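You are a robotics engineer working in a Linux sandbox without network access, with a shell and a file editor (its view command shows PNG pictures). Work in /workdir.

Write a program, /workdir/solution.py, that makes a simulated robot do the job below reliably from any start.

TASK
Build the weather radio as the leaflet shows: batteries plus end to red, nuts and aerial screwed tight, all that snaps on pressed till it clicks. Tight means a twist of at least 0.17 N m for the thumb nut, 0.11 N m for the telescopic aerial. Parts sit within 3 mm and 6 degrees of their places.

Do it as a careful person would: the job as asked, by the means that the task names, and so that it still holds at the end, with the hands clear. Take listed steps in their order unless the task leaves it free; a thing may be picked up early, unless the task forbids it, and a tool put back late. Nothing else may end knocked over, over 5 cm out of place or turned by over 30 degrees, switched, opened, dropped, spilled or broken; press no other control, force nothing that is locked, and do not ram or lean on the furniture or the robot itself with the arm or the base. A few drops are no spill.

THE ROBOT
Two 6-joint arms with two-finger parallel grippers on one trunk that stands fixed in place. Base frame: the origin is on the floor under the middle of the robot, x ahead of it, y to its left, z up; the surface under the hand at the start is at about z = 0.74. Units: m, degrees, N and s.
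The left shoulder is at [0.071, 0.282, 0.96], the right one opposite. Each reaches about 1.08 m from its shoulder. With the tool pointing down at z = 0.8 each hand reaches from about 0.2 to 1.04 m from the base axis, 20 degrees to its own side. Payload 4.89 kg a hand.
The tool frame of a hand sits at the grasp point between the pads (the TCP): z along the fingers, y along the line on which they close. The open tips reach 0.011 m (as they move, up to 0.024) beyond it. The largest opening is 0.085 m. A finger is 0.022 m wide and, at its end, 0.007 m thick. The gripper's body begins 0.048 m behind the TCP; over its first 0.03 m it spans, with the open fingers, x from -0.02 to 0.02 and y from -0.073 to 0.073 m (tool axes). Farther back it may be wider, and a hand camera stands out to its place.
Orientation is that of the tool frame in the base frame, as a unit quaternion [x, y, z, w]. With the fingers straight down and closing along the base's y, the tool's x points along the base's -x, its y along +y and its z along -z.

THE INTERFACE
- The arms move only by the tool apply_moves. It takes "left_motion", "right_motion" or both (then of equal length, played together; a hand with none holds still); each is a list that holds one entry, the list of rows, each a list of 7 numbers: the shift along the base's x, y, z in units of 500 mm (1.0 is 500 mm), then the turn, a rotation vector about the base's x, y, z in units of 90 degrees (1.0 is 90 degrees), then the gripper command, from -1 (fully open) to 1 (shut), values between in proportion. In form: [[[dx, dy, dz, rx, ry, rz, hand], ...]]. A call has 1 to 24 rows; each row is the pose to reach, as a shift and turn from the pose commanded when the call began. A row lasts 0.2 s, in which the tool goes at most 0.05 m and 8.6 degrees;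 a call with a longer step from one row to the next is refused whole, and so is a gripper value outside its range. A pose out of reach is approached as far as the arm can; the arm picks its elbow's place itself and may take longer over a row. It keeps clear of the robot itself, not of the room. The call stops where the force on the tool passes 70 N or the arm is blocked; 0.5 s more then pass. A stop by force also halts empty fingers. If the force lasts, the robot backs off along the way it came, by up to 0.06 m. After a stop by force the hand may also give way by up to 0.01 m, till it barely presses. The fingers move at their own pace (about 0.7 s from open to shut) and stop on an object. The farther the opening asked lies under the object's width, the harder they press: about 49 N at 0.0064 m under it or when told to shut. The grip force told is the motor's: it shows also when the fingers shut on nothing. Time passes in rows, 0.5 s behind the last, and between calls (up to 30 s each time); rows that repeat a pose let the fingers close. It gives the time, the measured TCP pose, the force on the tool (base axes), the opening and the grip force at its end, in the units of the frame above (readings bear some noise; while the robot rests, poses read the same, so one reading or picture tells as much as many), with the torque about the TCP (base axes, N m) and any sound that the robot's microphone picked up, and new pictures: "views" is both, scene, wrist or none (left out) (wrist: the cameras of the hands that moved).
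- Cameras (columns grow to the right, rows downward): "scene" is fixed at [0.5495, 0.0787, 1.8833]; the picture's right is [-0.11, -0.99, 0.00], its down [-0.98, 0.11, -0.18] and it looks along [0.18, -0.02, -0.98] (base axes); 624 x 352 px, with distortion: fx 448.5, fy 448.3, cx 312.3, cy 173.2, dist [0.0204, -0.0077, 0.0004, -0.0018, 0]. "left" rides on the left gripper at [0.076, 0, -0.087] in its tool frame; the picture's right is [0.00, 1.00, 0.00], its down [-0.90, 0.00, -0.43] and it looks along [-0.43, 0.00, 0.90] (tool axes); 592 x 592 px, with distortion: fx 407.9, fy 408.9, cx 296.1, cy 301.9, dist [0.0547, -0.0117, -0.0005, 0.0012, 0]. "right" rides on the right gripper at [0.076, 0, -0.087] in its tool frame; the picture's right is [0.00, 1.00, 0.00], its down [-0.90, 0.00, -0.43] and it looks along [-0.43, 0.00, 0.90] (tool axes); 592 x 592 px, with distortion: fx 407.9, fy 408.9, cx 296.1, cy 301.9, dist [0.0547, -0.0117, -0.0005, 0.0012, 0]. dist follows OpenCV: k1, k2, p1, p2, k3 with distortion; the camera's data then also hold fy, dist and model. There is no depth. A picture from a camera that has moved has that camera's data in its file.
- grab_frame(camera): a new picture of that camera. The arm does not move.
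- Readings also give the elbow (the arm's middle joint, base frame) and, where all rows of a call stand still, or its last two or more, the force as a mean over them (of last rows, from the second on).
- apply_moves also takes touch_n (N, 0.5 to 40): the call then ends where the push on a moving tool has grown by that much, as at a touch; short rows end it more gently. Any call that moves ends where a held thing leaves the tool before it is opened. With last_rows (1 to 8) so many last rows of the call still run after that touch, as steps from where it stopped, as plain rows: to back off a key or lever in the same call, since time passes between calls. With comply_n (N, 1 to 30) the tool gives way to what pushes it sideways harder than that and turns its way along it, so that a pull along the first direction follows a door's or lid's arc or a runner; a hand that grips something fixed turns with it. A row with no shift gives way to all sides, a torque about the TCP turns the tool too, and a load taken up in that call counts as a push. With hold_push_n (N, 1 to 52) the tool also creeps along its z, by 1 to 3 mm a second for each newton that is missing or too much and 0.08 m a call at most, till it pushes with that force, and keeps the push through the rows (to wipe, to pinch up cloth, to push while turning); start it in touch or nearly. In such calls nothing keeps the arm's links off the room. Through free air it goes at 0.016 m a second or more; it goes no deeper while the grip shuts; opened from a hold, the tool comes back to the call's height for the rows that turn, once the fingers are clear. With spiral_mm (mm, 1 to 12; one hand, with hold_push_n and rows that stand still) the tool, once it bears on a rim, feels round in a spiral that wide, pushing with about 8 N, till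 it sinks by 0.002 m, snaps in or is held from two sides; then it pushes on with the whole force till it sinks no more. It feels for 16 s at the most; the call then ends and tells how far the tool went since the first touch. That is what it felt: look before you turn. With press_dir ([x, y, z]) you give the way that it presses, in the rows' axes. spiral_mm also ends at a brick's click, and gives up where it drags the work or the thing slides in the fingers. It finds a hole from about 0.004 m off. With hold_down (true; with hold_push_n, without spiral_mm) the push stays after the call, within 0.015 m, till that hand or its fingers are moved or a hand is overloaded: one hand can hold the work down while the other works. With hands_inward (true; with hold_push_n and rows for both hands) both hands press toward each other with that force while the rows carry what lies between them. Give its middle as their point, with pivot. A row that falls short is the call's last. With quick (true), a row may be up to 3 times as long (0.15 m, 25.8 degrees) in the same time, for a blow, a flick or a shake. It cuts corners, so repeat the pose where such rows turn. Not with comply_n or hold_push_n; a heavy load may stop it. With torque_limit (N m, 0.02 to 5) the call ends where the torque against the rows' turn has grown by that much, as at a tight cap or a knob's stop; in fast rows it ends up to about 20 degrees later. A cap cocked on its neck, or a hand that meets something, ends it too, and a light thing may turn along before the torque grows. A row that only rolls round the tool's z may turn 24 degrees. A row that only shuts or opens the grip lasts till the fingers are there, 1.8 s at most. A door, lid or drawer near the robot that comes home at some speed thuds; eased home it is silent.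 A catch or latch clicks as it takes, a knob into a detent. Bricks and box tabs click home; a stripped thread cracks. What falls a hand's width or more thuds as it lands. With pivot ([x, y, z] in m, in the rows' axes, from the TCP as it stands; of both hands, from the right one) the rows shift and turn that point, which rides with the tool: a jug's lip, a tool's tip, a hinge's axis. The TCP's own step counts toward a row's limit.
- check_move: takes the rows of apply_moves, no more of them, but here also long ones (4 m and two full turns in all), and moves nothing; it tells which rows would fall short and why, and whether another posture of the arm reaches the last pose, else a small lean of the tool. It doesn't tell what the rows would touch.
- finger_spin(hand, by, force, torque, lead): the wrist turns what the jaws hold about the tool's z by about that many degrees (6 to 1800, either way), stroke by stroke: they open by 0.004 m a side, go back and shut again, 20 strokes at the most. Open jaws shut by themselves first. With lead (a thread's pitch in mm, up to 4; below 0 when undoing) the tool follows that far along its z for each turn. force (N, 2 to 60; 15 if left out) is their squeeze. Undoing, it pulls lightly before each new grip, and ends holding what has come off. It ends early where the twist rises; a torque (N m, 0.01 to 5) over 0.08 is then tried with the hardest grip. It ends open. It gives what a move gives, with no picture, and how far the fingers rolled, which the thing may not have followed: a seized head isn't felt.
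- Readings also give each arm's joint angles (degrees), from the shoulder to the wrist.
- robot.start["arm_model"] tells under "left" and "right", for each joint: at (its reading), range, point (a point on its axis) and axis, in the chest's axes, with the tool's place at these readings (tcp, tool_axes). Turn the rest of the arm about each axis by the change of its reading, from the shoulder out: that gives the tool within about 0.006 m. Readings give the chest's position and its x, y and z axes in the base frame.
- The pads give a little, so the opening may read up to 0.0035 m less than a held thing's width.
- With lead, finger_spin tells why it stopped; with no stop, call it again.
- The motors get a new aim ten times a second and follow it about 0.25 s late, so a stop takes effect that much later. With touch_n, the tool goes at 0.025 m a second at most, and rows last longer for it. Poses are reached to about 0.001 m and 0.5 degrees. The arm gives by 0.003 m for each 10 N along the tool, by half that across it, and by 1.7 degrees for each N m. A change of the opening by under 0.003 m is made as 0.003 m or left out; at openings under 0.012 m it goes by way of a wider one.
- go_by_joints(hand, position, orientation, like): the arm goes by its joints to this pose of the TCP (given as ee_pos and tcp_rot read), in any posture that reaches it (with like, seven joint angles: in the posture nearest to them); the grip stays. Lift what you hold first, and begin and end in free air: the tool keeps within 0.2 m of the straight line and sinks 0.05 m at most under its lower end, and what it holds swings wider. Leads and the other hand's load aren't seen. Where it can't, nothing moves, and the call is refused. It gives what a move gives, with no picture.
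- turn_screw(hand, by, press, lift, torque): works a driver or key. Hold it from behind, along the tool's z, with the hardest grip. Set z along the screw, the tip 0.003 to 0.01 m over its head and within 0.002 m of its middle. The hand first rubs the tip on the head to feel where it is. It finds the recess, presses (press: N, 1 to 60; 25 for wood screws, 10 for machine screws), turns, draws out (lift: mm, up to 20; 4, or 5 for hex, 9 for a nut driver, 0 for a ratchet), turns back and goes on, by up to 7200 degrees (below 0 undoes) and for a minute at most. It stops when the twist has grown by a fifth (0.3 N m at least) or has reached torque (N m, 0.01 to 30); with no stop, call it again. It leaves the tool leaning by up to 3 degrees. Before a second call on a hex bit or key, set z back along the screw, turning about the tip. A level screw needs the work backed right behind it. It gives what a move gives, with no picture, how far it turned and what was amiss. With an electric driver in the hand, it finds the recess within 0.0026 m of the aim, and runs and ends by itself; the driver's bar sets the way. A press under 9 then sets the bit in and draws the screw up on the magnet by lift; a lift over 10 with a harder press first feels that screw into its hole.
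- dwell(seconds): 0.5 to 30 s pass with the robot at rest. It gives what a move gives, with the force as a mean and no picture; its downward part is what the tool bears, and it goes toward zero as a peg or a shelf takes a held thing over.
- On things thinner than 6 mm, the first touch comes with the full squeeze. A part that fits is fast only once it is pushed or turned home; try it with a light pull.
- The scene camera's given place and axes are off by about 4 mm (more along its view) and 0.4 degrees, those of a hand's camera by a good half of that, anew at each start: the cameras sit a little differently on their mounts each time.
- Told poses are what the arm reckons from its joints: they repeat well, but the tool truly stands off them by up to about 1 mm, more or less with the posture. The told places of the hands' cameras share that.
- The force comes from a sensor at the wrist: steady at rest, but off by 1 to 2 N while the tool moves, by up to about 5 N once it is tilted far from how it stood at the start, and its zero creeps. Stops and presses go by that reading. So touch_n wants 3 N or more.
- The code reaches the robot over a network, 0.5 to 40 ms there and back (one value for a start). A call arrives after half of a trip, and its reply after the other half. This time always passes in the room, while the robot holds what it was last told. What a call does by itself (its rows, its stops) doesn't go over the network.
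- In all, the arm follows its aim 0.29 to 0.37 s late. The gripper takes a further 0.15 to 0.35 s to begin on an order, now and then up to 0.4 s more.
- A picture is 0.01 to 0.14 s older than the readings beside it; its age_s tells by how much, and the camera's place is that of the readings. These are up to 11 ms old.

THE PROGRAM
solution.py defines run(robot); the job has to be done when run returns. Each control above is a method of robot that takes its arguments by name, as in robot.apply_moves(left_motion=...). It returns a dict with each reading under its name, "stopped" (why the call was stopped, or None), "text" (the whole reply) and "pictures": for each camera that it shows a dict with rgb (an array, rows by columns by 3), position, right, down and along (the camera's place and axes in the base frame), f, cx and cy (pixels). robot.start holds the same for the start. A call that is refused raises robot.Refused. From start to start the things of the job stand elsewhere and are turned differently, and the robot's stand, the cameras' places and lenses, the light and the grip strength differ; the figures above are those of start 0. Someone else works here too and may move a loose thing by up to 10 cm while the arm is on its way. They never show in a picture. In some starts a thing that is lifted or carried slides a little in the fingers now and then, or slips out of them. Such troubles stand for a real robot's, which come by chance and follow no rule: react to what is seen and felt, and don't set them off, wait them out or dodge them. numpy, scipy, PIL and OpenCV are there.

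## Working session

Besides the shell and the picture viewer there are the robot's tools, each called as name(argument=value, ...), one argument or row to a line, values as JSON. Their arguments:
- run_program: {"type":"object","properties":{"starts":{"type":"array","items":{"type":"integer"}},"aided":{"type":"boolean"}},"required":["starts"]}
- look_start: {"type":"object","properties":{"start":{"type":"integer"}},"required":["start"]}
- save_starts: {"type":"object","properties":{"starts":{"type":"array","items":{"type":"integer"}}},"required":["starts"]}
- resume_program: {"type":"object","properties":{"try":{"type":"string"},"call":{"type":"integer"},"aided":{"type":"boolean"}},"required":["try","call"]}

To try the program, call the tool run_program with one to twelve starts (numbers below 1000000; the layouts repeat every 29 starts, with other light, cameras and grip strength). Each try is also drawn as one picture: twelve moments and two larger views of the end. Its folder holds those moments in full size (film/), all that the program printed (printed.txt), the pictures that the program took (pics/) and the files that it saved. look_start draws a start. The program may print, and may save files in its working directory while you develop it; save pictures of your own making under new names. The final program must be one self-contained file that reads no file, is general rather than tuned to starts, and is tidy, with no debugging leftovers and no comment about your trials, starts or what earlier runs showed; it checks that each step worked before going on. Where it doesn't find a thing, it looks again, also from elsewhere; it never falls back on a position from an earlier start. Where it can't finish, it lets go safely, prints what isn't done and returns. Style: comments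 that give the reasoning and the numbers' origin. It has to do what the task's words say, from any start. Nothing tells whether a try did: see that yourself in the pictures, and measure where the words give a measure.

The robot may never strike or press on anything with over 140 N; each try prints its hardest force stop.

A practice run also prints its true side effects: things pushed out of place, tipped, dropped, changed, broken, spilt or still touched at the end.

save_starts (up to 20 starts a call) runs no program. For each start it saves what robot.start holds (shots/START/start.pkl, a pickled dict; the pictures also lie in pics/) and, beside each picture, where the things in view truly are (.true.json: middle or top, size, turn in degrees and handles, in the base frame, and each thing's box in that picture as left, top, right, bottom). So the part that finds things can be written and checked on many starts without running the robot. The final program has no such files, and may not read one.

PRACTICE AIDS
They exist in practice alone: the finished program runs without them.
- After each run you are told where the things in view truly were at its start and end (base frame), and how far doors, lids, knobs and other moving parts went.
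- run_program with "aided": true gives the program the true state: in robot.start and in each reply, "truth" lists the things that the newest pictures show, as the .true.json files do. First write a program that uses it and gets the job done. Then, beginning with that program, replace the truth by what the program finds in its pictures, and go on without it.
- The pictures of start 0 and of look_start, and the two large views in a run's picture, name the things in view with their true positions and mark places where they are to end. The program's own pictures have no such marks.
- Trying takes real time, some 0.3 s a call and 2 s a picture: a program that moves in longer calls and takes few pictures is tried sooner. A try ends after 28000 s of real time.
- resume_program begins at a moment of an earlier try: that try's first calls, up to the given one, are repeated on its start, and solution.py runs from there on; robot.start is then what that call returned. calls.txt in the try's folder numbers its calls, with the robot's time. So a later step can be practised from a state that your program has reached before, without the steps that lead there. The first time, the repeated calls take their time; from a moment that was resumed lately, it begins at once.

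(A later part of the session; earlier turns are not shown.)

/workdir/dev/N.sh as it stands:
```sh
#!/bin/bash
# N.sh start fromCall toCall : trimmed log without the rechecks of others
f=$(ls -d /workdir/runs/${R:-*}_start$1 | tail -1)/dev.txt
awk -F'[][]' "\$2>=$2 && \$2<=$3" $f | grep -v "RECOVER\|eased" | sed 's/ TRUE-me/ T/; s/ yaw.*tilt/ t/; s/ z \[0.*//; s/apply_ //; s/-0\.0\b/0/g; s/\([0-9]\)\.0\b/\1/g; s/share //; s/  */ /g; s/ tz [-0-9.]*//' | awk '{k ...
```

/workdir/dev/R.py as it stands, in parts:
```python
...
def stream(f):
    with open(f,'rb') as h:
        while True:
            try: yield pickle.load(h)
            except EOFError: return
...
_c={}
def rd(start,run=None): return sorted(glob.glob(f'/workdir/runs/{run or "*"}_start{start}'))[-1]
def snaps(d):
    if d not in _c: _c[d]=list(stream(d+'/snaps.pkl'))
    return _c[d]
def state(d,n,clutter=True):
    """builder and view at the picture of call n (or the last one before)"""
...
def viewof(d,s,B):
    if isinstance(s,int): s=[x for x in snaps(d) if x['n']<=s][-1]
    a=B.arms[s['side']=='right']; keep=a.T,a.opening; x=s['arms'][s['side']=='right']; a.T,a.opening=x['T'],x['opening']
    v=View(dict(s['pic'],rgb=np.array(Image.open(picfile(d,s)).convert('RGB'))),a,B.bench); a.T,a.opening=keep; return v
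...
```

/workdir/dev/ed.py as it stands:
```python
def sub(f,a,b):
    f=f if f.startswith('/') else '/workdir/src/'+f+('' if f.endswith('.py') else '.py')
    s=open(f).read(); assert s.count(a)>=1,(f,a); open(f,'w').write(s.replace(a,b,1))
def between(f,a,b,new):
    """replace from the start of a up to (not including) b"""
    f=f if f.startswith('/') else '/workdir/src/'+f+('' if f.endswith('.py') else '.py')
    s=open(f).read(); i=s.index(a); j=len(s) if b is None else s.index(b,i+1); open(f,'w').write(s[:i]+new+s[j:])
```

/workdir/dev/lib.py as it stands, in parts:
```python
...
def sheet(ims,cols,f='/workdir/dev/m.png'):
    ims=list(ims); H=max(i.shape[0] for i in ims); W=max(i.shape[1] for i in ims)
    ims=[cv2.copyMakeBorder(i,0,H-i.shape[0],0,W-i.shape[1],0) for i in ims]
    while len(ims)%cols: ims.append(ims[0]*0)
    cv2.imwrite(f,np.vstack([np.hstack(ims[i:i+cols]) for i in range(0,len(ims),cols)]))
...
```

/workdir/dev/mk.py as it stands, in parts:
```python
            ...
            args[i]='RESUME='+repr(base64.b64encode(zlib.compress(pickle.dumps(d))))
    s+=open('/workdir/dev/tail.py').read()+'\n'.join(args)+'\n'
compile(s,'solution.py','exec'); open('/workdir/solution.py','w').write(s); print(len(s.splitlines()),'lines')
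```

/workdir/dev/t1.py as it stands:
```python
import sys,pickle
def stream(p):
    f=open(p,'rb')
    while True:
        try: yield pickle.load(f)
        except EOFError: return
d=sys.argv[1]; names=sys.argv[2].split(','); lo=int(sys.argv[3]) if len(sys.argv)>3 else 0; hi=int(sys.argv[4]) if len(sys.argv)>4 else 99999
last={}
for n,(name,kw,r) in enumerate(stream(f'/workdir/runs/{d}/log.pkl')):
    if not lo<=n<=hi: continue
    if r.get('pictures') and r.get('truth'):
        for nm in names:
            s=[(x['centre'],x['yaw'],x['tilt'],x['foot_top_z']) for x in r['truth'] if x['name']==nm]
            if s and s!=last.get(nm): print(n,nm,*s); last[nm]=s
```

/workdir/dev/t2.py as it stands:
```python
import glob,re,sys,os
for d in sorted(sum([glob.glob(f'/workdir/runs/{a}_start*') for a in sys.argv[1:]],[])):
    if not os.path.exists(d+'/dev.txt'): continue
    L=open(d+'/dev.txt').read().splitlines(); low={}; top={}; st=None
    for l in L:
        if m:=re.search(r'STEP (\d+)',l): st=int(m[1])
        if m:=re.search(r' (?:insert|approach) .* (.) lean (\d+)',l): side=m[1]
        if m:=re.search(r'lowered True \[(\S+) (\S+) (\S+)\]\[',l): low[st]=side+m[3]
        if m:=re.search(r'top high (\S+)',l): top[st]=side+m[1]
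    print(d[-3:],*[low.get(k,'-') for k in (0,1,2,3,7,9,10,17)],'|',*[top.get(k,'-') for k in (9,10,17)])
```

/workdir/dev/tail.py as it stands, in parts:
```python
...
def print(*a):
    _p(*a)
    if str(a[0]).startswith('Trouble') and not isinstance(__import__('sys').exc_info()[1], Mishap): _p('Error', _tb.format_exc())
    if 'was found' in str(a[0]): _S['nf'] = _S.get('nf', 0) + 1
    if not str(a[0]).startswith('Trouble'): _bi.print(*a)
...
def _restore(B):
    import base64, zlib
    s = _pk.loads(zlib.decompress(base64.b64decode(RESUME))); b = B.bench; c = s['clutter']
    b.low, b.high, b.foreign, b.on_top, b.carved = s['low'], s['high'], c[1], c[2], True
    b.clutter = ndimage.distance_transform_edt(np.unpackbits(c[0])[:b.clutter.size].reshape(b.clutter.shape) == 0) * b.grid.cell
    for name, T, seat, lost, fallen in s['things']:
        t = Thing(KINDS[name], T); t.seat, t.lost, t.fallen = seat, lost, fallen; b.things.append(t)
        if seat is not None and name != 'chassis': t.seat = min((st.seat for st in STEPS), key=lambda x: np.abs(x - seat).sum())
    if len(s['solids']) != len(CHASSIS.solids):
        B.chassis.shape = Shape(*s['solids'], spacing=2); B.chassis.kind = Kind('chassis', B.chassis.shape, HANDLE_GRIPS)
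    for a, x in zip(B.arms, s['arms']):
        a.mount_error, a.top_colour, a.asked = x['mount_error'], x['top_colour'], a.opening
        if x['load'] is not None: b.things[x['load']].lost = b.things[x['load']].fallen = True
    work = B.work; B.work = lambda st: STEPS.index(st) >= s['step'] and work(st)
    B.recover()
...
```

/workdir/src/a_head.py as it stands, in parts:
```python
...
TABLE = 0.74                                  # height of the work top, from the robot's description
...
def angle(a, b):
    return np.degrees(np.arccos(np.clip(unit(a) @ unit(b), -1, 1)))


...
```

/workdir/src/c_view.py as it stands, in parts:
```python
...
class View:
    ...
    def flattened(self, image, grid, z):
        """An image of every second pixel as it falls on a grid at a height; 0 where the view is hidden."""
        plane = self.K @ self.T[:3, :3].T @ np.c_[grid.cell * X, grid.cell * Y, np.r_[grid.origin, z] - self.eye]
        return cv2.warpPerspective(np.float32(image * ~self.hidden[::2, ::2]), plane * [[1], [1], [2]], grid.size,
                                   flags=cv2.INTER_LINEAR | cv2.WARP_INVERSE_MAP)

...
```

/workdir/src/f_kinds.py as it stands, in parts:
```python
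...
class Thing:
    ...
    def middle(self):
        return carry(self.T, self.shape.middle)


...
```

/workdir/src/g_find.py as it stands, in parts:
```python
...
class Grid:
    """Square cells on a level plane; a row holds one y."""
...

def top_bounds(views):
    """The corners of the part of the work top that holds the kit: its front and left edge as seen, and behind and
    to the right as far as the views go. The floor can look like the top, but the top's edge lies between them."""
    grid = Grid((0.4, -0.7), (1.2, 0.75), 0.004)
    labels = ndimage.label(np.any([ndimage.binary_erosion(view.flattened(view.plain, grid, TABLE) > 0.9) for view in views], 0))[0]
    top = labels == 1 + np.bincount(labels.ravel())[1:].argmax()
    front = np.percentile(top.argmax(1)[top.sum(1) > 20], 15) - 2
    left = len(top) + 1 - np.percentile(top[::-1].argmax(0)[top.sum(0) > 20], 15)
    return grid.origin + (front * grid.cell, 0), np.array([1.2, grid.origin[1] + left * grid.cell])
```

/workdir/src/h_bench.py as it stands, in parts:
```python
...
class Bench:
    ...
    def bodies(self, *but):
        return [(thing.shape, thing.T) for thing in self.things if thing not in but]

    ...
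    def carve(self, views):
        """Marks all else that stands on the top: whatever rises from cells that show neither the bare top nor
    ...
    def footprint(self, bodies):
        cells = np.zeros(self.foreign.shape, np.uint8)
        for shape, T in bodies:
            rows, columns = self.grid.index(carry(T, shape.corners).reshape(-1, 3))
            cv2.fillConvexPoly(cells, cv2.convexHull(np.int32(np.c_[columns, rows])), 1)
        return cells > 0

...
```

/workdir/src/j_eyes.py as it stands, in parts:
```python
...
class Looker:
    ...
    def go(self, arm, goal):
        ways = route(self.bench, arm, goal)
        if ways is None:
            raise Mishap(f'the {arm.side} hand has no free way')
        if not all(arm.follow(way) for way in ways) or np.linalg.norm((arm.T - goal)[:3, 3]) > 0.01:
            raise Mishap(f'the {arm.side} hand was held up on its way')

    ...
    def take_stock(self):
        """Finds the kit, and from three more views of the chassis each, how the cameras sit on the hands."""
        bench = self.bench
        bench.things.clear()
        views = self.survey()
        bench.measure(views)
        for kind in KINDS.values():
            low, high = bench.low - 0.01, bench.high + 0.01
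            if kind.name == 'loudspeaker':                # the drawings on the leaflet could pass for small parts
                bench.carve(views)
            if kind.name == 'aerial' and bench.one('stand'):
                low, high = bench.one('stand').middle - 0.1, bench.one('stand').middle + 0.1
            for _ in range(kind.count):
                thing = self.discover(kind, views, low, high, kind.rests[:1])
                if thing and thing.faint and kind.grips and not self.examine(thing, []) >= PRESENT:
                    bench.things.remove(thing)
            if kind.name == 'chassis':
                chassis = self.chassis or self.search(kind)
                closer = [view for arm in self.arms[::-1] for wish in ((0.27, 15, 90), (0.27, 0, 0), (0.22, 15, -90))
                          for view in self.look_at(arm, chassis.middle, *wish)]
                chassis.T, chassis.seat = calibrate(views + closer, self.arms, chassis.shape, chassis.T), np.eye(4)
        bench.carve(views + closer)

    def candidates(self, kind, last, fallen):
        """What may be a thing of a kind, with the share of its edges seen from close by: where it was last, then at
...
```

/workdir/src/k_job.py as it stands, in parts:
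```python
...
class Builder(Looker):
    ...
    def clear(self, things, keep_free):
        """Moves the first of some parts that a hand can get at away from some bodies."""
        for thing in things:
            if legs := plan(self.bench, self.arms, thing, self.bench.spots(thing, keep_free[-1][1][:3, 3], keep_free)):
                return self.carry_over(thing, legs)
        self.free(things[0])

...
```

```bash
cd /workdir; cat src/h_bench.py; sed -n '/^class View/,/^class Outline/p' src/c_view.py; cat dev/R.py | head -40; cat dev/lib.py | tail -20
```

```text
# ---------------------------------------------------------------------------------------------
# The work top: what is where, and how much room there is
# ---------------------------------------------------------------------------------------------

AMPLE = 0.03                                  # room beyond this isn't worked out
SURE = 0.25                                   # things score 0.3 to 0.85, look-alikes mostly under 0.2


class Bench:
    def __init__(self):
        self.things = []
        self.jinxed = []                      # holds that have led to trouble
        self.grid = Grid((0.4, -0.8), (1.35, 0.7), 0.007)
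        self.low = self.high = self.on_top = None
        self.carved = False
        self.foreign = np.zeros(self.grid.size[::-1], bool)
        self.heights = self.grid.cell * np.arange(56)
        # Till the top has been seen, all of it counts as high as the tallest thing of the kit, the aerial on its stand.
        self.clutter = np.maximum(self.heights - 0.145, 0)[:, None, None] + self.foreign

    def measure(self, views):
        self.low, self.high = top_bounds(views)
        points = self.grid.points(TABLE)[..., :2]
        self.on_top = ((points > self.low + 0.012) & (points < (9, self.high[1] - 0.012))).all(2)

    def one(self, name):
        return next((thing for thing in self.things if thing.kind.name == name), None)

    def bodies(self, *but):
        return [(thing.shape, thing.T) for thing in self.things if thing not in but]

    def radio(self):
        """The chassis and all that is in it."""
        return [thing for thing in self.things if thing.seat is not None]

    def movable(self):
        return [thing for thing in self.things if thing.kind.grips and thing.seat is None]

    def place_radio(self, T):
        for thing in self.radio():
            thing.T = raised(T @ thing.seat, thing.proud)

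    def allowed(self, *but):
        """Tells for points whether a thing can lie there on the top: not in a foreign patch, nor under a large part."""
        large = [(t.shape, t.T) for t in self.things if t.kind.name in ('chassis', 'panel', 'lid') and t not in but]
        free = ~self.foreign & ~self.footprint(large)
        return lambda points: free[self.grid.index(points)]

    def carve(self, views):
        """Marks all else that stands on the top: whatever rises from cells that show neither the bare top nor
        a known thing, as high as no view passes over it, tapering by a cell in twelve. Patches wider than any part, such as the leaflet
        with its drawings of the parts, are foreign and never searched."""
        known = [view.bare | (cv2.dilate(np.uint8(view.painted(self.bodies()) != TINT['top']),
                                         np.ones((25, 25), np.uint8))[::2, ::2] > 0) for view in views]
        layers = [self.on_top]
        for layer, z in enumerate(self.heights):
            solid = ndimage.binary_erosion(layers[-1]) if layer % 12 == 11 else layers[-1].copy()
            solid &= sum(view.flattened(k, self.grid, TABLE + z) for view, k in zip(views, known)) < 0.5
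            solid &= z < 0.28                                                 # the leaflet's board is the highest thing
            layers.append(ndimage.binary_opening(solid, np.ones((3, 3))))     # rims of shadows are thinner
        self.carved = True
        self.foreign = ndimage.binary_dilation(ndimage.binary_opening(layers[1], np.ones((11, 11))), np.ones((7, 7)))
        # The leaflet stands behind the kit and leans back by 30 degrees, but no view passes over it.
        leaflet = self.foreign & layers[1] & (np.abs(self.grid.points(0)[..., 1]) < 0.45)
        before = leaflet & (self.grid.cell * (leaflet.cumsum(1) - 1) <= 0.5 * self.heights[:, None, None])
        self.clutter = ndimage.distance_transform_edt(~np.array(layers[1:]) | before) * self.grid.cell

    def strays(self):
        """The places of small patches of clutter amid the kit, which may be parts that weren't recognised."""
        labels, count = ndimage.label((self.clutter[0] == 0) & ~self.foreign)
        places = [self.grid.points(TABLE)[labels == 1 + i].mean(0) for i in range(count)]
        return [at for at in places if at[0] < 1.1 and abs(at[1]) < 0.5]

    def add(self, thing):
        """Takes in a thing that may have counted as clutter so far."""
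        self.things.append(thing)
        if self.carved:
            own = ndimage.binary_dilation(self.footprint([(thing.shape, thing.T)]), iterations=3) & ~self.foreign
            if (self.clutter[0][own] == 0).any():
                self.clutter = ndimage.distance_transform_edt((self.clutter > 0) | own) * self.grid.cell

    def taken(self, point):
        return any(shape.distance(carry(inverse(T), point[None]))[0] < 0 for shape, T in self.bodies())

    def levels(self, points, *but):
        """How high it is under points, as seen from far above."""
        eye = points.mean(0) + 30 * Z
        return np.maximum(eye[2] - cast(self.bodies(*but), eye, unit(points - eye))[0], TABLE)

    def support(self, shape, T):
        """How high a thing would rest: a small one on what is under its middle, a wide one on the highest near that."""
        spread = 1 - 0.06 / shape.radius
        near = shape.middle + spread * (shape.wire - shape.middle) if spread > 0 else shape.middle[None]
        return self.levels(carry(T, near)).max()

    def uneven(self, thing):
        return np.ptp(self.levels(carry(thing.T, thing.shape.wire), thing)) > 0.002

    def room(self, spheres, *but):
        """How far each sphere (x, y, z, radius) is from everything on the top."""
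        centres, radius = spheres[..., :3].reshape(-1, 3), spheres[..., 3].ravel()
        layer = np.clip(np.round((centres[:, 2] - TABLE) / self.grid.cell).astype(int), 0, len(self.clutter) - 1)
        room = np.minimum(self.clutter[(layer, *self.grid.index(centres))] - radius, AMPLE)
        for shape, T in self.bodies(*but):
            near = np.flatnonzero(np.linalg.norm(centres - carry(T, shape.middle), axis=1) - radius < shape.radius + AMPLE)
            if len(near):
                room[near] = np.minimum(room[near], shape.distance(carry(inverse(T), centres[near])) - radius[near])
        return room.reshape(spheres.shape[:-1])

    def footprint(self, bodies):
        cells = np.zeros(self.foreign.shape, np.uint8)
        for shape, T in bodies:
            rows, columns = self.grid.index(carry(T, shape.corners).reshape(-1, 3))
            cv2.fillConvexPoly(cells, cv2.convexHull(np.int32(np.c_[columns, rows])), 1)
        return cells > 0

    def floor_room(self, bodies):
        """For each cell, how far it is from the bodies, the clutter and the top's edges."""
        return np.minimum(ndimage.distance_transform_edt(self.on_top & ~self.footprint(bodies)) * self.grid.cell,
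                          self.clutter[0])

    def spots(self, thing, towards, keep_free=()):
        """Free poses in which a thing can be put down, in every rest and heading, on the way to a point."""
        room = np.float32(self.floor_room(self.bodies(thing) + list(keep_free)))
        points, found = self.grid.points(TABLE), []
        detour = sum(np.linalg.norm(points - end, axis=2) for end in (thing.middle, towards))
        detour += 3 * np.maximum(points[..., 0] - 0.78, 0)                   # leaning grips need reach to spare
        n = int(thing.shape.radius / self.grid.cell) + 1
        row, column = np.array(room.shape) // 2
        for rest in thing.kind.rests:
            for heading in thing.kind.headings(rest, 30):
                turned = spin(Z, heading) @ rest
                cells = self.footprint([(thing.shape, pose(points[row, column]) @ turned)])
                around = cv2.erode(room, np.uint8(cells[row - n:row + n + 1, column - n:column + n + 1]))
                merit = np.where(around > 0.016, np.minimum(around, 0.05) - 0.06 * detour, -9.0)
                for _ in range(4):
                    best = np.unravel_index(merit.argmax(), merit.shape)
                    if merit[best] > -9:
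                        found.append(pose(points[best]) @ turned)
                    merit[np.linalg.norm(points - points[best], axis=2) < 0.12] = -9
        return found
class View:
    """An undistorted picture of a hand camera, with the camera's pose and its own fingers masked."""

    def __init__(self, picture, arm, bench):
        self.arm, self.bench = arm, bench
        self.K = np.array([[picture['f'], 0, picture['cx']], [0, picture['fy'], picture['cy']], [0, 0, 1]])
        rows, columns = picture['rgb'].shape[:2]
        u, v = cv2.initUndistortRectifyMap(self.K, np.asarray(picture['dist'], float), None, self.K,
                                           (columns, rows), cv2.CV_32F)
        rgb = cv2.remap(np.float32(picture['rgb']), u, v, cv2.INTER_LINEAR, borderMode=cv2.BORDER_REPLICATE)
        self.rgb = cv2.GaussianBlur(rgb, (0, 0), 0.7)
        axes = Rotation.from_matrix(np.c_[picture['right'], picture['down'], picture['along']])
        self.told = pose(picture['position'], axes.as_matrix())
        self.T = self.told @ arm.mount_error
        self.hidden = (u < 0) | (v < 0) | (u > columns - 1) | (v > rows - 1)
        fingers = np.uint8(self.painted([(finger_shape(arm.opening), arm.T)]) != TINT['top'])
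        self.hidden |= cv2.dilate(fingers, np.ones((7, 7), np.uint8)) > 0

    def painted(self, bodies):
        """A rough picture of the bodies on the top, as colour numbers; higher solids cover lower ones."""
        picture = np.full(self.rgb.shape[:2], TINT['top'], np.uint8)
        solids = [solid for shape, T in bodies for solid in zip(carry(T, shape.corners), shape.tint)]
        for corners, tint in sorted(solids, key=lambda solid: solid[0][:, 2].max()):
            outline = np.int32(np.round(np.clip(self.project(corners), -9999, 9999)))
            cv2.fillConvexPoly(picture, cv2.convexHull(outline), int(tint))
        return picture

    def patches(self):
        """The smooth patches as (mask of every second pixel, colour), the widest first. Shadows are soft and
        change the tone by some 0.005 a pixel, while the faintest rim of a thing makes 0.03."""
        soft = tones(cv2.GaussianBlur(self.rgb, (0, 0), 1))
        slope = sum((cv2.Sobel(soft, cv2.CV_32F, *way) ** 2).sum(2) for way in ((0, 1), (1, 0))) ** 0.5 / 8
        smooth = cv2.morphologyEx(np.uint8((slope < 0.015) & ~self.hidden), cv2.MORPH_OPEN, np.ones((5, 5), np.uint8))
        _, labels, stats, _ = cv2.connectedComponentsWithStats(smooth, connectivity=4)
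        area = stats[1:, cv2.CC_STAT_AREA]
        masks = [labels[::2, ::2] == 1 + i for i in np.argsort(-area)[:max(1, (area > 0.025 * labels.size).sum())]]
        return [(mask, np.median(self.rgb[::2, ::2][mask], 0)) for mask in masks if mask.any()]

    def ground(self):
        """The x and y at which every second pixel meets the level of the top."""
        rows, columns = 2 * np.indices(self.hidden[::2, ::2].shape)
        return self.on_level(np.dstack([columns, rows]), TABLE).T[:2].reshape(2, *rows.shape)

    def plain(self):
        """Every second pixel that looks like the bare top: wide smooth patches of its hue, lit or shaded.
        The grey side of the leaflet's stand is bluer by 0.1 or more. Lamps of two colours can make that much too,
        so the widest patch may differ more if it lies amid the kit, and the others may be like that one."""
        plain, usual = np.zeros_like(self.hidden[::2, ::2]), [self.arm.top_colour]
        for rank, (mask, colour) in enumerate(self.patches):
            leading = rank == 0 and 0.6 < np.median(self.ground[0][mask]) < 1.0
            offs = np.log((colour + 8) / np.add(usual, 8)) @ TONE.T / (2.5 if leading else 1)
            if any(-0.6 < bright < (0.08 if rank else 0.25) and abs(red) < 0.08 and -0.08 < yellow < 0.14
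                   for bright, red, yellow in offs):
                plain |= mask
                usual += [colour] * int(leading)
        return plain

    @property
    def on_top(self):
        """Every second pixel that looks at the top rather than past its edges."""
        return (self.ground[0] > self.bench.low[0] + 0.005) & (self.ground[1] < self.bench.high[1] - 0.005)

    @property
    def bare(self):
        return self.plain & self.on_top

    def tone(self):
        """The tone of every second pixel; the bare top close by tells the light best."""
        tone = tones(self.rgb)[::2, ::2] - tones(self.arm.top_colour[None, None])
        bare = np.float32(self.bare[..., None])
        light = cv2.blur(cv2.blur(np.dstack([tone * bare, bare]), (35, 35)), (35, 35))
        return tone - light[..., :3] / (light[..., 3:] + 0.01)

    def likeness(self, tint):
        """How well every second pixel goes with a colour (or a picture of them), from 0 to 1."""
        off = (self.tone - TONES[tint]) / SPREADS[tint]
        return 1 / (1 + (np.einsum('ijk,ijk->ij', off, off) / 4) ** 2)

    def explained(self, bodies):
        """How far the bodies and the bare top account for every second pixel, from 0 to 1."""
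        tint = self.painted(bodies)[::2, ::2]
        bare = cv2.dilate(np.uint8(self.bare), np.ones((5, 5), np.uint8)) > 0
        known = tint != TINT['top']
        return np.where(known | self.on_top, self.likeness(tint) * np.where(bare | known, 1, np.float32(0.15)), 0.8)

    def flattened(self, image, grid, z):
        """An image of every second pixel as it falls on a grid at a height; 0 where the view is hidden."""
        plane = self.K @ self.T[:3, :3].T @ np.c_[grid.cell * X, grid.cell * Y, np.r_[grid.origin, z] - self.eye]
        return cv2.warpPerspective(np.float32(image * ~self.hidden[::2, ::2]), plane * [[1], [1], [2]], grid.size,
                                   flags=cv2.INTER_LINEAR | cv2.WARP_INVERSE_MAP)

    @property
    def eye(self):
        return self.T[:3, 3]

    def project(self, points):
        p = (np.asarray(points) - self.eye) @ self.T[:3, :3] @ self.K.T
        return p[..., :2] / np.maximum(p[..., 2:], 1e-3)

    def rays(self, pixels):
        return unit(np.c_[pixels, np.ones(len(pixels))] @ np.linalg.inv(self.K).T @ self.T[:3, :3].T)

    def on_level(self, pixels, z):
        rays = self.rays(np.reshape(pixels, (-1, 2)))
        return self.eye + rays * (z - self.eye[2]) / np.minimum(rays[:, 2:], -1e-3)

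    def shows(self, pixels):
        rows, columns = self.hidden.shape
        u, v = np.moveaxis(np.round(np.clip(pixels, -1, 9999)).astype(int), -1, 0)
        inside = (u > 3) & (v > 3) & (u < columns - 4) & (v < rows - 4)
        return inside & ~self.hidden[v * inside, u * inside]

    def sample(self, pixels):
        grid = np.float32(pixels).reshape(len(pixels), -1, 2)
        rgb = cv2.remap(self.rgb, grid, None, cv2.INTER_LINEAR, borderMode=cv2.BORDER_REPLICATE)
        return rgb.reshape(*pixels.shape[:-1], 3) / self.arm.top_colour


def cast(bodies, eye, rays):
    """What rays meet first among bodies, (shape, pose) each: distance, body (-1: none) and colour."""
    depth, body = np.full(len(rays), np.inf), np.full(len(rays), -1)
    tint = np.full(len(rays), TINT['top'])
    for i, (shape, T) in enumerate(bodies):
        d, solid = shape.cast(carry(inverse(T), eye), rays @ T[:3, :3])
        nearer = d < depth
        depth[nearer], body[nearer], tint[nearer] = d[nearer], i, shape.tint[solid[nearer]]
    return depth, body, tint


class Outline:
# offline access to a run's snapshots
from lib import *
from PIL import Image
def stream(f):
    with open(f,'rb') as h:
        while True:
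            try: yield pickle.load(h)
            except EOFError: return
class FR: pass
_c={}
def rd(start,run=None): return sorted(glob.glob(f'/workdir/runs/{run or "*"}_start{start}'))[-1]
def snaps(d):
    if d not in _c: _c[d]=list(stream(d+'/snaps.pkl'))
    return _c[d]
def state(d,n,clutter=True):
    """builder and view at the picture of call n (or the last one before)"""
    S=snaps(d); i=max(k for k,s in enumerate(S) if s['n']<=n); s=S[i]
    r=FR(); r.start=next(stream(d+'/log.pkl'))[2] if os.path.exists(d+'/log.pkl') else load(f"/workdir/shots/{int(d.split('start')[-1])%29}/start.pkl"); B=Builder(r); b=B.bench
    b.low,b.high=s['low'],s['high']
    if b.low is None: s2=next(x for x in S if x['low'] is not None); b.low,b.high=s2['low'],s2['high']
    c=[x['clutter'] for x in S[:i+1] if 'clutter' in x][-1]
    b.foreign,b.on_top=c[1],c[2]
    if clutter: b.clutter=ndimage.distance_transform_edt(np.unpackbits(c[0])[:b.clutter.size].reshape(b.clutter.shape)==0)*b.grid.cell; b.carved=True
    for name,T,seat,lost,fallen in s['things']:
        t=Thing(KINDS[name],T); t.seat,t.lost,t.fallen=seat,lost,fallen; b.things.append(t)
        if seat is not None and name!='chassis': t.seat=min((st.seat for st in STEPS),key=lambda x:np.abs(x-seat).sum())
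    if s['solids'] is not None and len(s['solids'])!=len(CHASSIS.solids):
        B.chassis.shape=CHASSIS.joined(PANEL,STEPS[7].seat[:3,3])
        if not b.one('lid'): B.chassis.shape=B.chassis.shape.joined(LID,STEPS[8].seat[:3,3])
    for a,x in zip(B.arms,s['arms']):
        a.__dict__.update(x); a.load=None if x['load'] is None else b.things[x['load']]
        if a.top_colour is None: a.top_colour=next(y['arms'][a.side=='right']['top_colour'] for y in S if y['arms'][a.side=='right']['top_colour'] is not None)
    B.truth=s['truth']
    return B,(viewof(d,s,B) if glob.glob(d+'/pics/*.png') else None)
def picfile(d,s):
    S=snaps(d); fs=sorted((f for f in glob.glob(d+'/pics/*.png') if not os.path.basename(f).startswith('000')),key=lambda f:int(os.path.basename(f).split('_')[0]))
    fs=fs[-len(S):]; f=fs[[x['n'] for x in S].index(s['n'])]; assert s['side'] in f; return f
def viewof(d,s,B):
    if isinstance(s,int): s=[x for x in snaps(d) if x['n']<=s][-1]
    a=B.arms[s['side']=='right']; keep=a.T,a.opening; x=s['arms'][s['side']=='right']; a.T,a.opening=x['T'],x['opening']
    b.measure(V)
    return arms,V,Cv
def draw(v,items,sc=2,crop=None,gamma=0.8):
    im=cv2.resize((255*(np.clip(v.rgb,0,255)/255)**gamma).astype(np.uint8)[:,:,::-1],None,fx=sc,fy=sc,interpolation=cv2.INTER_CUBIC)
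    allp=[]
    for it in items:
        shape,T=it[:2]; o=Outline(v,shape,T,it[2] if len(it)>2 else (),3000); px=v.project(carry(T,o.points)); off,w=o.match(T,3); allp.append(px)
        for p,a,b in zip(px,off,w):
            cv2.circle(im,tuple(np.round((p+0.5)*sc-0.5).astype(int)),1 if sc>1.5 else 0,(0,255,0) if b>0 and abs(a)<1.5 else (255,0,255),-1)
    if crop:
        c=np.vstack(allp); c=((c.min(0)+c.max(0))/2*sc).astype(int) if len(c) else np.array([300,300])*sc
        c=np.int32(c); im=cv2.copyMakeBorder(im,crop,crop,crop,crop,0)[c[1]:c[1]+2*crop,c[0]:c[0]+2*crop]
    return np.ascontiguousarray(im)
def sheet(ims,cols,f='/workdir/dev/m.png'):
    ims=list(ims); H=max(i.shape[0] for i in ims); W=max(i.shape[1] for i in ims)
    ims=[cv2.copyMakeBorder(i,0,H-i.shape[0],0,W-i.shape[1],0) for i in ims]
    while len(ims)%cols: ims.append(ims[0]*0)
    cv2.imwrite(f,np.vstack([np.hstack(ims[i:i+cols]) for i in range(0,len(ims),cols)]))
def yaw(T): return np.degrees(np.arctan2(T[1,0],T[0,0]))
TRUE={'chassis':'radio chassis','panel':'radio panel','lid':'battery lid','battery':'radio battery','aerial':'telescopic aerial','crank':'winding crank','bulb':'alert lamp','cap':'lamp dome','stand':'parts rest','tray':'battery rest'}
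```

```bash
cd /workdir/dev; cat > t5.py <<'E'
from R import *
import sys
d=rd(249); B,_=state(d,33); S=snaps(d); V=[viewof(d,s,B) for s in S[:9]]
print(B.bench.low,B.bench.high)
ims=[]
for i in (0,3,4,8):
    v=V[i]; im=np.uint8(np.clip(v.rgb,0,255))[::2,::2,::-1].copy(); m=v.plain
    c,_=cv2.findContours(np.uint8(m),cv2.RETR_LIST,cv2.CHAIN_APPROX_NONE); cv2.drawContours(im,c,-1,(0,255,0),1); ims.append(im)
sc=cv2.imread(d+'/pics/000_scene.png') if os.path.exists(d+'/pics/000_scene.png') else None
print(sorted(os.listdir(d+'/pics'))[:4])
sheet(ims,4)
for d in sorted(glob.glob('/workdir/runs/0[34]*_start*')):
    if os.path.exists(d+'/snaps.pkl'):
        s=next((x for x in stream(d+'/snaps.pkl') if x['low'] is not None),None)
        if s and d[14:17] in ('034','039','040'): print(d[-3:],int(d.split('start')[1])%29,s['low'][0].round(3),s['high'][1].round(3),end=' | ')
E
OPENBLAS_NUM_THREADS=1 python t5.py
```

```text
[ 0.552 -0.7  ] [1.2   0.356]
['000_left.json', '000_left.png', '000_right.json', '000_right.png']
172 27 0.58 0.46 | 173 28 0.628 0.504 | 175 1 0.58 0.508 | 176 2 0.628 0.508 | 195 21 0.58 0.46 | 198 24 0.58 0.464 | 199 25 0.58 0.556 | 200 26 0.58 0.456 | 224 21 0.58 0.456 | 227 24 0.58 0.46 | 228 25 0.584 0.56 | 229 26 0.58 0.456 | 230 27 0.584 0.456 | 231 28 0.628 0.504 | 232 0 0.584 0.508 | 233 1 0.58 0.512 | 234 2 0.628 0.508 | 235 3 0.58 0.456 | 236 4 0.632 0.356 | 237 5 0.58 0.46 | 238 6 0.628 0.556 | 239 7 0.576 0.456 | 240 8 0.58 0.356 | 241 9 0.632 0.456 | 242 10 0.58 0.556 | 243 11 0.58 0.46 | 244 12 0.58 0.46 | 245 13 0.58 0.456 | 246 14 0.632 0.456 | 247 15 0.584 0.408 | 248 16 0.576 0.408 | 249 17 0.552 0.356 | 
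```

View /workdir/dev/m.png

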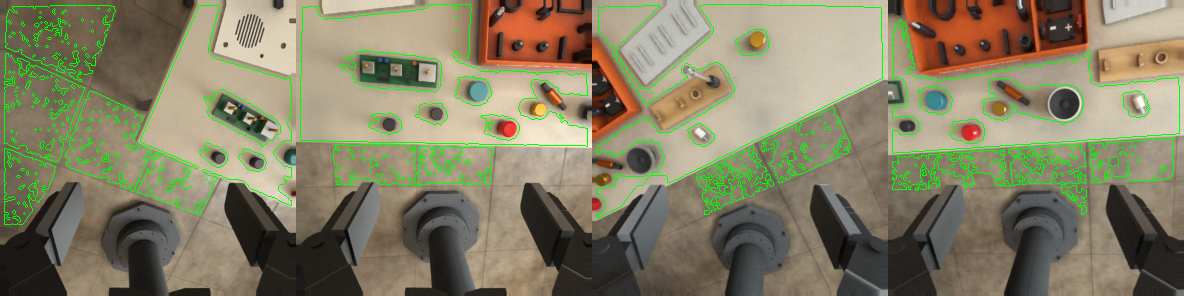

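```bash
cd /workdir/dev; cat > e.py <<'E'
from ed import *
between('g_find', "def top_bounds", "    front = np.percentile", '''def top_bounds(views):
    """The corners of the part of the work top that holds the kit: its front and left edge as seen, and behind and
    to the right as far as the views go. The floor can look like the top, so of each view only those patches count
    that reach well into the middle."""
    grid = Grid((0.4, -0.7), (1.2, 0.75), 0.004)
    x, y, _ = np.moveaxis(grid.points(TABLE), 2, 0)
    plains = [ndimage.binary_erosion(view.flattened(view.plain, grid, TABLE) > 0.9) for view in views]
    top = np.any([ndimage.binary_propagation(plain & (x > 0.7) & (y < 0.3), mask=plain) for plain in plains], 0)
''')
sub('h_bench', """        self.low = self.high = self.on_top = None
""", """        self.low = self.high = self.on_top = self.safe = None
""")
sub('h_bench', """    def one(self, name):""", """    def fence(self):
        \"\"\"In case an edge was misjudged, nothing is put down farther to the front or left than the kit lay.\"\"\"
        points = self.grid.points(TABLE)
        x, y, _ = points[self.footprint(self.bodies())].T
        self.safe = self.on_top & (points[..., 0] > x.min() - 0.016) & (points[..., 1] < y.max() + 0.016)

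    def one(self, name):""")
sub('h_bench', "ndimage.distance_transform_edt(self.on_top & ~self.footprint(bodies))", "ndimage.distance_transform_edt(self.safe & ~self.footprint(bodies))")
sub('j_eyes', "        bench.carve(views + closer)\n", "        bench.carve(views + closer)\n        bench.fence()\n")
sub('/workdir/dev/R.py', "b.foreign,b.on_top=c[1],c[2]", "b.foreign,b.on_top=c[1],c[2]; b.safe=b.on_top")
sub('/workdir/dev/tail.py', "s['high'], c[1], c[2], True", "s['high'], c[1], c[2], True; b.safe = b.on_top")
E
python e.py; grep -n "on_top" ../src/i_plan.py; cat > t5.py <<'E'
from R import *
import R
for d in sorted(glob.glob('/workdir/runs/0[34]*_start*')):
    if d[14:17] in ('034','039','040'):
        S=snaps(d); n=next(s['n'] for s in S if len(s['things'])>=19); B,_=state(d,n,False); V=[viewof(d,s,B) for s in S[:9]]; b=B.bench
        lo,hi=top_bounds(V); x,y,_=b.grid.points(TABLE)[b.footprint(b.bodies())].T
        print(d[-3:],*[int(1000*v) for v in (lo[0],hi[1],x.min()-lo[0],hi[1]-y.max())],end=' | '); R._c.clear()
E
OPENBLAS_NUM_THREADS=1 python t5.py; echo; python a4.py bulb 040; python a4.py cap 040;  python a4.py lid 040
```

```text
150:    free = bench.on_top & (bench.clutter[0] > 0.012) & ~ndimage.binary_dilation(
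172 580 455 16 38 | 173 632 508 -8 40 | 175 580 508 29 13 | 176 632 508 13 62 | 195 580 455 22 38 | 198 580 459 29 48 | 199 580 560 8 51 | 200 580 455 8 16 | 224 580 455 22 38 | 227 580 459 22 48 | 228 580 556 8 47 | 229 580 455 8 16 | 230 580 455 16 30 | 231 632 508 -8 40 | 232 584 508 12 27 | 233 580 508 29 13 | 234 632 508 13 62 | 235 580 455 8 16 | 236 632 356 13 1 | 237 584 455 18 24 | 238 632 560 13 65 | 239 580 455 8 16 | 240 584 356 -2 22 | 241 632 455 6 -4 | 242 580 556 16 96 | 243 580 455 22 16 | 244 580 455 2 10 | 245 584 455 12 24 | 246 632 455 -1 38 | 247 584 408 12 32 | 248 580 408 22 39 | 249 632 356 20 22 | 
238 L67 w14 f0.67 c0.65 T4 F 0.9 -0.3
238   again c0.63 T4 F -0.0 0.1
238   again c0.68 T4 F 0.5 0.6
238   again c0.68 T3 F 0.3 0.1
238   again c0.67 T2 F -0.8 0.3
238 L45 w14 f0.64 c0.72 T4 F 0.0 0.5
238   again c0.72 T4 F -0.2 -0.2
238   again c0.71 T3 F 0.5 1.1
238   again c0.72 T4 F 0.7 0.6
238   again c0.71 T4 F -0.1 0.3
238 L45 w14 f0.52 c0.73 T5 F 0.2 0.4
238   again c0.72 T-1 T 0.9 -0.3
239 L45 w14 f0.62 c0.71 T2 F 0.6 1.5
239   again c0.74 T2 F -0.1 0.4
239   again c0.74 T4 F 0.0 0.6
239   again c0.76 T3 F 0.7 0.4
239   again c0.73 T -0.3 0.0
240 L67 w14 f0.61 c0.81 T2 F 0.4 -0.5
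240   again c0.80 T2 F -0.1 -0.4
240   again c0.79 T-1 T 0.2 0.6
241 L45 w14 f0.55 c0.75 T 0.1 -0.1
242 L45 w14 f0.74 c0.77 T1 T 0.2 -0.6
243 L45 w14 f0.53 c0.84 T 0.5 0.1
244 L45 w14 f0.64 c0.75 T 0.4 -0.0
245 L45 w14 f0.51 c0.68 T 0.2 0.6
246 L66 w14 f0.60 c0.54 T4 F -0.4 0.4
246   again c0.56 T5 F -0.1 0.2
246   again c0.55 T6 F 0.0 -0.3
246   again c0.56 T5 F 0.1 0.1
246   again c0.55 T2 F -0.6 -0.2
247 L45 w14 f0.56 c0.74 T -0.5 0.1
248 L45 w14 f0.27 c0.74 T1 T -0.4 0.3
238 L1 w30 f0.71 s0.79 c0.71 T7 p3 p3 S3 p3 T 0.6 -1.5
239 L0 w30 f0.77 s0.78 c0.68 T4 p1 p1 T 0.0 -0.4
240 L0 w30 f0.66 s0.79 c0.71 T1 p1 T 0.0 0.3
241 L0 w30 f0.75 s0.81 c0.67 T4 p1 p1 T -0.2 -0.7
242 L0 w30 f0.79 s0.83 c0.80 T1 p1 T 0.2 -0.2
243 L0 w30 f0.77 s0.79 c0.78 T1 p1 T 0.3 0.0
244 L0 w30 f0.71 s0.79 c0.71 T5 p5 S1 p1 T 0.3 -1.5
245 L1 w30 f0.65 s0.72 c0.68 T1 p1 T 0.1 0.3
246 L2 w30 f0.76 s0.78 c0.57 T4 p4 S4 p4 F 0.1 -1.0
246   again s0.80 c0.60 T8 p4 p4 S4 p4 F -0.9 -1.5
246 L2 w30 f0.75 s0.79 c0.58 T4 p4 S4 p4 F 0.4 -0.4
246   again s0.76 c0.58 T9 p8 p4 p4 S4 p4 F -6.4 0.4
246 L2 w30 f0.75 s0.80 c0.57 T4 p4 S4 p4 F 0.1 -0.9
246   again s0.79 c0.58 T7 p4 p4 S4 p3 F 0.7 -2.2
246 L2 w30 f0.62 s0.73 c0.55 T4 p4 S4 p4 F -0.5 0.5
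246   again s0.76 c0.54 T7 p3 p3 S3 p3 F -3.0 0.6
246 L2 w30 f0.74 s0.77 c0.59 T4 p4 S3 p4 F -2.8 2.3
246   again s0.74 c0.59 T7 p4 p4 S3 p3 F -0.1 -1.7
246 L2 w30 f0.73 s0.73 c0.57 T4 p4 S4 p4 F 0.5 -0.2
246   again s0.75 c0.56 T9 p9 S4 p4 F 0.1 -0.5
246 L2 w30 f0.65 s0.75 c0.57 T4 p4 S4 p4 F 1.1 -0.3
246   again s0.76 c0.59 T7 p4 p4 S3 p3 T 0.4 2.0
247 L0 w30 f0.65 s0.76 c0.73 T5 p2 p2 S2 p2 T 0.4 -1.0
248 L0 w30 f0.75 s0.78 c0.69 T5 p2 p1 T -0.2 -0.3
238 L1 w10 f0.97 s0.98 c0.72 T5 p5 S1 p*-1 T 1.7 -1.5
239 L0 w10 f0.98 s0.99 c0.83 T4 p3 S1 p*-1 T 0.7 -0.5
240 L0 w10 f0.95 s0.99 c0.82 T4 p4 S1 p-0 T 1.1 -0.4
241 L0 w10 f0.98 s0.99 c0.77 T3 p3 S-0 p-1 T -0.6 0.8
242 L15 w10 f1.00 s0.99 c0.77 T3 p2 S-0 p*-2 T 0.5 -2.3
243 L15 w10 f0.98 s1.00 c0.47 T4 p4 S0 p*-1 T -2.5 1.9
244 L15 w50 f0.89 s0.93 c0.56 T3 p2 S-2 T 1.2 -4.3
245 L30 w10 f0.97 s0.98 c0.62 T3 p3 S-1 p-2 T -0.8 -0.9
246 L30 w50 f0.85 s0.90 c0.46 T7 p6 S0 p-1 T 2.7 2.2
247 L15 w10 f0.94 s0.99 c0.62 T4 p4 S-0 p*-2 T -2.7 0.4
248 L0 w10 f0.99 s0.99 c0.81 T4 p3 S0 p-0 T 0.7 0.0
```

```bash
cd /workdir/dev; sed -i 's/for k in (0,1,2,3,7,9,10,17)\]/for k in (0,1,2,3,7,9,10,11,12,13,14,16,17)]/; s/for k in (9,10,17)/for k in range(9,18)/' t2.py; python t2.py 040; python t1.py 040_start246 "lamp dome,radio chassis,radio panel" 380 1000 | sed 's/0\././g' | cut -c1-100 | grep -v "8[3-9].\], \|.753\]" | awk '{k=$0; sub(/^[0-9]* /,"",k); sub(/\], -*[0-9.]*,/,"",k); if(!(k in s))print; s[k]}' | head -30; ./N.sh 246 900 950 | grep -v "refit\|sight" | cut -c1-110
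```

```text
238 r0.4 l0.5 l2.2 r0.3 l1.0 l0.8 l0.8 l2.1 l1.5 l1.6 l0.1 l2.9 l-1.0 | l0.3 l-0.0 l0.6 l0.6 l0.5 l-1.1 l2.3 l1.8 l-1.2
239 r0.1 l-0.3 l0.2 r-0.0 l-0.4 l-0.1 r-0.4 l0.1 l-0.1 l-0.3 l-0.2 l1.4 l-1.0 | l-0.7 r-0.8 l-0.6 l-0.9 l-0.6 l-0.8 l1.2 l0.6 l-0.0
240 r0.5 r0.3 l0.8 r1.4 l0.4 r-0.1 r0.1 l-0.1 l0.6 r-0.3 r0.3 r1.2 r-0.8 | r-0.5 r-0.3 l0.1 l-0.1 r-0.8 r-0.3 r0.7 r0.1 l0.9
241 r-1.2 l-1.0 l-0.7 r-0.3 l0.9 l-0.3 r-0.4 r1.0 l0.1 l0.1 l-0.2 l1.3 r-0.4 | l-0.1 r-0.8 r-0.5 l-0.1 l-0.2 l-0.6 r1.1 l0.7 l-0.1
242 r0.2 l-0.2 l0.6 r0.0 l0.0 l-0.2 r-0.1 l-0.1 l-1.5 l-0.1 l0.5 l0.9 l-0.5 | l-0.7 r-0.6 l-0.8 - l-0.8 l-0.9 l0.6 l0.4 l-0.6
243 l0.4 r-0.1 l-0.4 r0.8 l-0.1 r-0.4 l-0.1 l0.1 r-0.4 l0.4 r0.6 l1.3 r-0.5 | r-0.5 l0.2 l-0.1 r-0.9 r-0.7 r0.1 l1.3 l0.9 r0.3
244 r0.5 r0.8 l-0.1 r0.1 l0.3 l0.2 r0.1 l0.2 l0.3 l0.1 r0.3 l1.4 l-0.5 | l-0.3 r-0.2 l-0.2 l-0.4 l-0.6 r-0.5 r1.2 l0.6 l-0.1
245 r0.1 r1.8 l1.0 l0.5 l0.9 l1.9 l-0.4 r1.3 l1.9 r1.2 l0.2 l1.6 r1.4 | l1.7 l-0.7 r-0.1 l1.0 r0.5 l-0.6 r0.8 l0.1 l1.8
246 r0.4 r1.5 l2.1 r0.2 l-0.0 l1.4 r1.4 r3.2 l2.6 l3.4 l0.4 r3.4 l-0.9 | l1.1 r0.9 r1.8 l2.0 l1.9 l-1.2 r4.0 r3.2 l-1.4
247 r1.2 r-0.1 l0.5 r0.3 l0.5 l-0.2 r0.1 l0.4 r0.9 l0.9 r0.1 r2.4 r-1.4 | l-0.9 r-0.4 l-0.4 r-0.6 l-0.7 r-0.6 r1.5 r1.2 l-0.4
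248 r0.1 r-0.1 l0.3 r-0.7 l0.1 r-0.3 r0.1 r1.0 l0.5 l-0.2 r0.5 l1.2 r-0.6 | r-0.8 r-1.0 r-0.7 l-0.9 l-0.8 r-1.0 r0.7 l0.1 l-0.5
249 r1.2 r0.7 l0.4 - - - - - - - - - - | - - - - - - - - -
380 radio chassis ([.795, -.012, .769], -94.0, 0, [.74, .798])
380 radio panel ([.798, .027, .796], -93.0, 0, [.782, .81])
402 radio panel ([.797, .027, .796], -93.0, 0, [.782, .81])
507 radio chassis ([.794, -.011, .769], -93.0, 0, [.74, .798])
507 radio panel ([.796, .028, .796], -93.0, 0, [.782, .81])
729 radio chassis ([.798, -.007, .769], -94.0, 0, [.74, .798])
729 radio panel ([.801, .032, .796], -94.0, 0, [.782, .81])
772 radio chassis ([.797, -.007, .769], -95.0, 0, [.74, .798])
772 radio panel ([.8, .032, .796], -94.0, 0, [.782, .81])
815 radio chassis ([.799, -.005, .769], -95.0, 0, [.74, .798])
815 radio panel ([.803, .034, .796], -94.0, 0, [.782, .81])
844 radio chassis ([.801, -.002, .769], -95.0, 0, [.74, .798])
844 radio panel ([.804, .037, .796], -94.0, 0, [.782, .81])
856 radio chassis ([.8, -.002, .769], -95.0, 0, [.74, .798])
937 radio chassis ([.803, -.003, .769], -96.0, 0, [.74, .798])
937 radio panel ([.807, .036, .796], -95.0, 0, [.782, .81])
968 radio chassis ([.803, -.001, .769], -95.0, 0, [.74, .798])
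968 radio panel ([.806, .038, .796], -94.0, 0, [.782, .81])
992 radio chassis ([.802, -.001, .769], -95.0, 0, [.74, .798])
992 radio panel ([.805, .038, .796], -94.0, 0, [.782, .81])
[901] Trouble: the cap does not go into its place.
[901] RELOCATE
[905] STEP 16 cap cpu 90 t 2078
[905] take cap r lean 0 w 30 open 52 cost 0 at [0.68 -0.002 0.775]
[911] gripped 29.7 F [1.5 -1 0.8]
[913] insert cap r lean 2 w 30 open 52 cost 0 at [0.737 -0.042 0.818]
[919] r {'touch_': 4} at [738.7 -40.8 822.1] F [1.3 -2.2 1.4] w 0.0297 | touch
[920] r {'hold_p': 6} at [738.8 -40.8 821.9] F [0.1 -2 6.5] w 0.0297 | 
[921] r {'hold_p': 8, 'spiral': 3} at [738 -42.4 821.9] F [3 -0.3 1] w 0.0297 | went: [-0.0006, -0.0015, 0.000
[922] r {'hold_p': 6} at [738.3 -42.4 821.8] F [1.2 -0.5 6] w 0.0297 | 
[923] lowered False [1.1 -0.3 3.7][-0.3 1.6 -0.6] F [1.7 -0.2 0.9] []
[929] r {'touch_': 4} at [740.1 -41.3 825.8] F [1.1 -0.9 0.2] w 0.0297 | touch
[930] r {'hold_p': 6} at [739.8 -41.2 822] F [-2.1 -1.5 4.5] w 0.0297 | 
[931] r {'hold_p': 6} at [739.6 -41.1 821.9] F [-1 -1.9 6.2] w 0.0297 | 
[932] r {'hold_p': 8, 'spiral': 5} at [740.7 -40 821.5] F [-3.8 11.7 8.4] w 0.0297 | went: [0.0012, 0.0012, -0
[933] r {'hold_p': 6} at [741.3 -40.9 821.6] F [-2.9 9.4 6.5] w 0.0297 | 
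[934] lowered True [0.4 2 3.4][-0.3 -0.3 -0.5] F [-1.1 8.6 0.9] []
[937] inspect cap 0.90 [-0.6 0.9 1.9][-2.7 0.2 0] 
[937] approach cap r lean 0 w 0 open 0 cost 0 at [0.742 -0.042 0.842]
[941] r {'touch_': 4} at [742.6 -41.7 837.4] F [1.4 -0.8 1.6] w 0 | touch
[941] top high 3.2 z 837.4
[942] r {'hold_p': 15} at [742.9 -41.5 837.1] F [-0.1 -1.5 14.2] w 0 | 
[943] r {'hold_p': 25} at [742.7 -41.9 835.9] F [-4.8 -4.2 26.1] w 0 | heard: snap
[946] STEP 17 aerial cpu 92 t 2165
[946] take aerial l lean 15 w 8 open 30 cost 0.8 at [0.686 -0.315 0.859]
```

```bash
cd /workdir/dev; cat > t6.py <<'E'
from R import *
for d in sorted(glob.glob('/workdir/runs/0[34]*_start*')):
    if d[14:17] in ('039','040'):
        out=[]; last=None
        for s in stream(d+'/snaps.pkl'):
            T=next((t[1] for t in s['things'] if t[0]=='chassis'),None)
            if T is None: continue
            v=(angle(T[:3,2],Z),(T[2,3]-TABLE)*1000)
            if last is None or abs(v[0]-last[0])>0.15 or abs(v[1]-last[1])>0.3: out.append(f"{s['n']}:{v[0]:.1f}/{v[1]:.1f}"); last=v
        print(d[-3:],*out[1:],end=' | ')
E
OPENBLAS_NUM_THREADS=1 python t6.py; sed -n '/^def plan_chassis/,$p' ../src/i_plan.py
```

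```text
224 449:0.0/0.2 | 227 | 228 75:1.1/-0.1 | 229 256:0.0/0.4 | 230 93:0.3/-0.3 103:0.0/-0.0 111:0.3/0.1 339:0.3/-0.2 | 231 44:0.5/0.7 69:0.8/-0.1 | 232 | 233 123:0.3/-1.2 187:0.3/-0.9 342:0.3/-0.6 462:0.3/-0.3 | 234 79:0.3/-0.2 103:0.8/-0.7 332:0.8/-0.4 | 235 211:0.0/0.4 | 236 60:0.4/0.0 | 237 327:0.0/0.3 | 238 73:0.6/-0.2 115:1.0/-0.5 | 239 76:0.2/-0.1 210:0.2/0.2 | 240 57:0.2/-0.4 167:0.2/-0.1 578:0.2/0.2 | 241 107:0.3/1.3 167:0.3/1.0 234:0.3/0.6 576:0.3/0.3 | 242 | 243 76:0.7/-1.3 107:0.0/-0.0 115:0.4/0.1 | 244 | 245 91:0.8/0.1 | 246 112:0.6/0.0 122:1.5/-0.0 132:2.0/-0.8 856:2.0/-0.5 | 247 44:0.4/0.3 552:0.4/-0.0 | 248 | 249 92:0.2/-0.7 | def plan_chassis(bench, arms, steps):
    """The nearest place within reach to slide the chassis to: its poses on the way, and the parts in that way."""
    chassis = bench.one('chassis')
    twists = np.array([(-x, y, 0, 0, 0, np.radians(turn)) for x in np.arange(0, 0.25, 0.01)
                       for y in np.arange(-0.2, 0.21, 0.02) for turn in (0, -12, 12, -24, 24, -45, 45)])
    effort = np.linalg.norm(twists * (1, 1, 0, 0, 0, 0.2), axis=1)
    places = [twisted(chassis.T, twist, chassis.middle) for twist in twists]
    good = within_reach(arms, places, steps, 0.007)
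    effort += 0.06 * ~within_reach(arms, places, steps, 0.013)               # pushes can shift it by some millimetres
    loose = [thing for thing in bench.movable() if thing.kind.name != 'aerial']
    free = bench.on_top & (bench.clutter[0] > 0.012) & ~ndimage.binary_dilation(
        bench.footprint(bench.bodies(*bench.radio(), *loose)), iterations=2)
    # The fingers need 2 cm between a part and the chassis' wall.
    margins = [ndimage.distance_transform_edt(~bench.footprint([(t.shape, t.T)])) * bench.grid.cell < 0.02 for t in loose]
    under = bench.footprint([(chassis.shape, chassis.T)])
    best = (np.inf, None, None)
    for i in np.argsort(effort):
        if good[i] and effort[i] < best[0]:
            way = [twisted(chassis.T, twists[i] * s, chassis.middle) for s in np.linspace(0, 1, 5)]
            swept = bench.footprint([(chassis.shape, T) for T in way]) & ~under
            blocking = [thing for thing, margin in zip(loose, margins) if (margin & swept).any()]
            cost = effort[i] + sum(0.05 + 25 * thing.shape.radius ** 2 for thing in blocking)
            if cost < best[0] and free[swept].all():
                best = (cost, way, blocking)
    return best[1:]
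```

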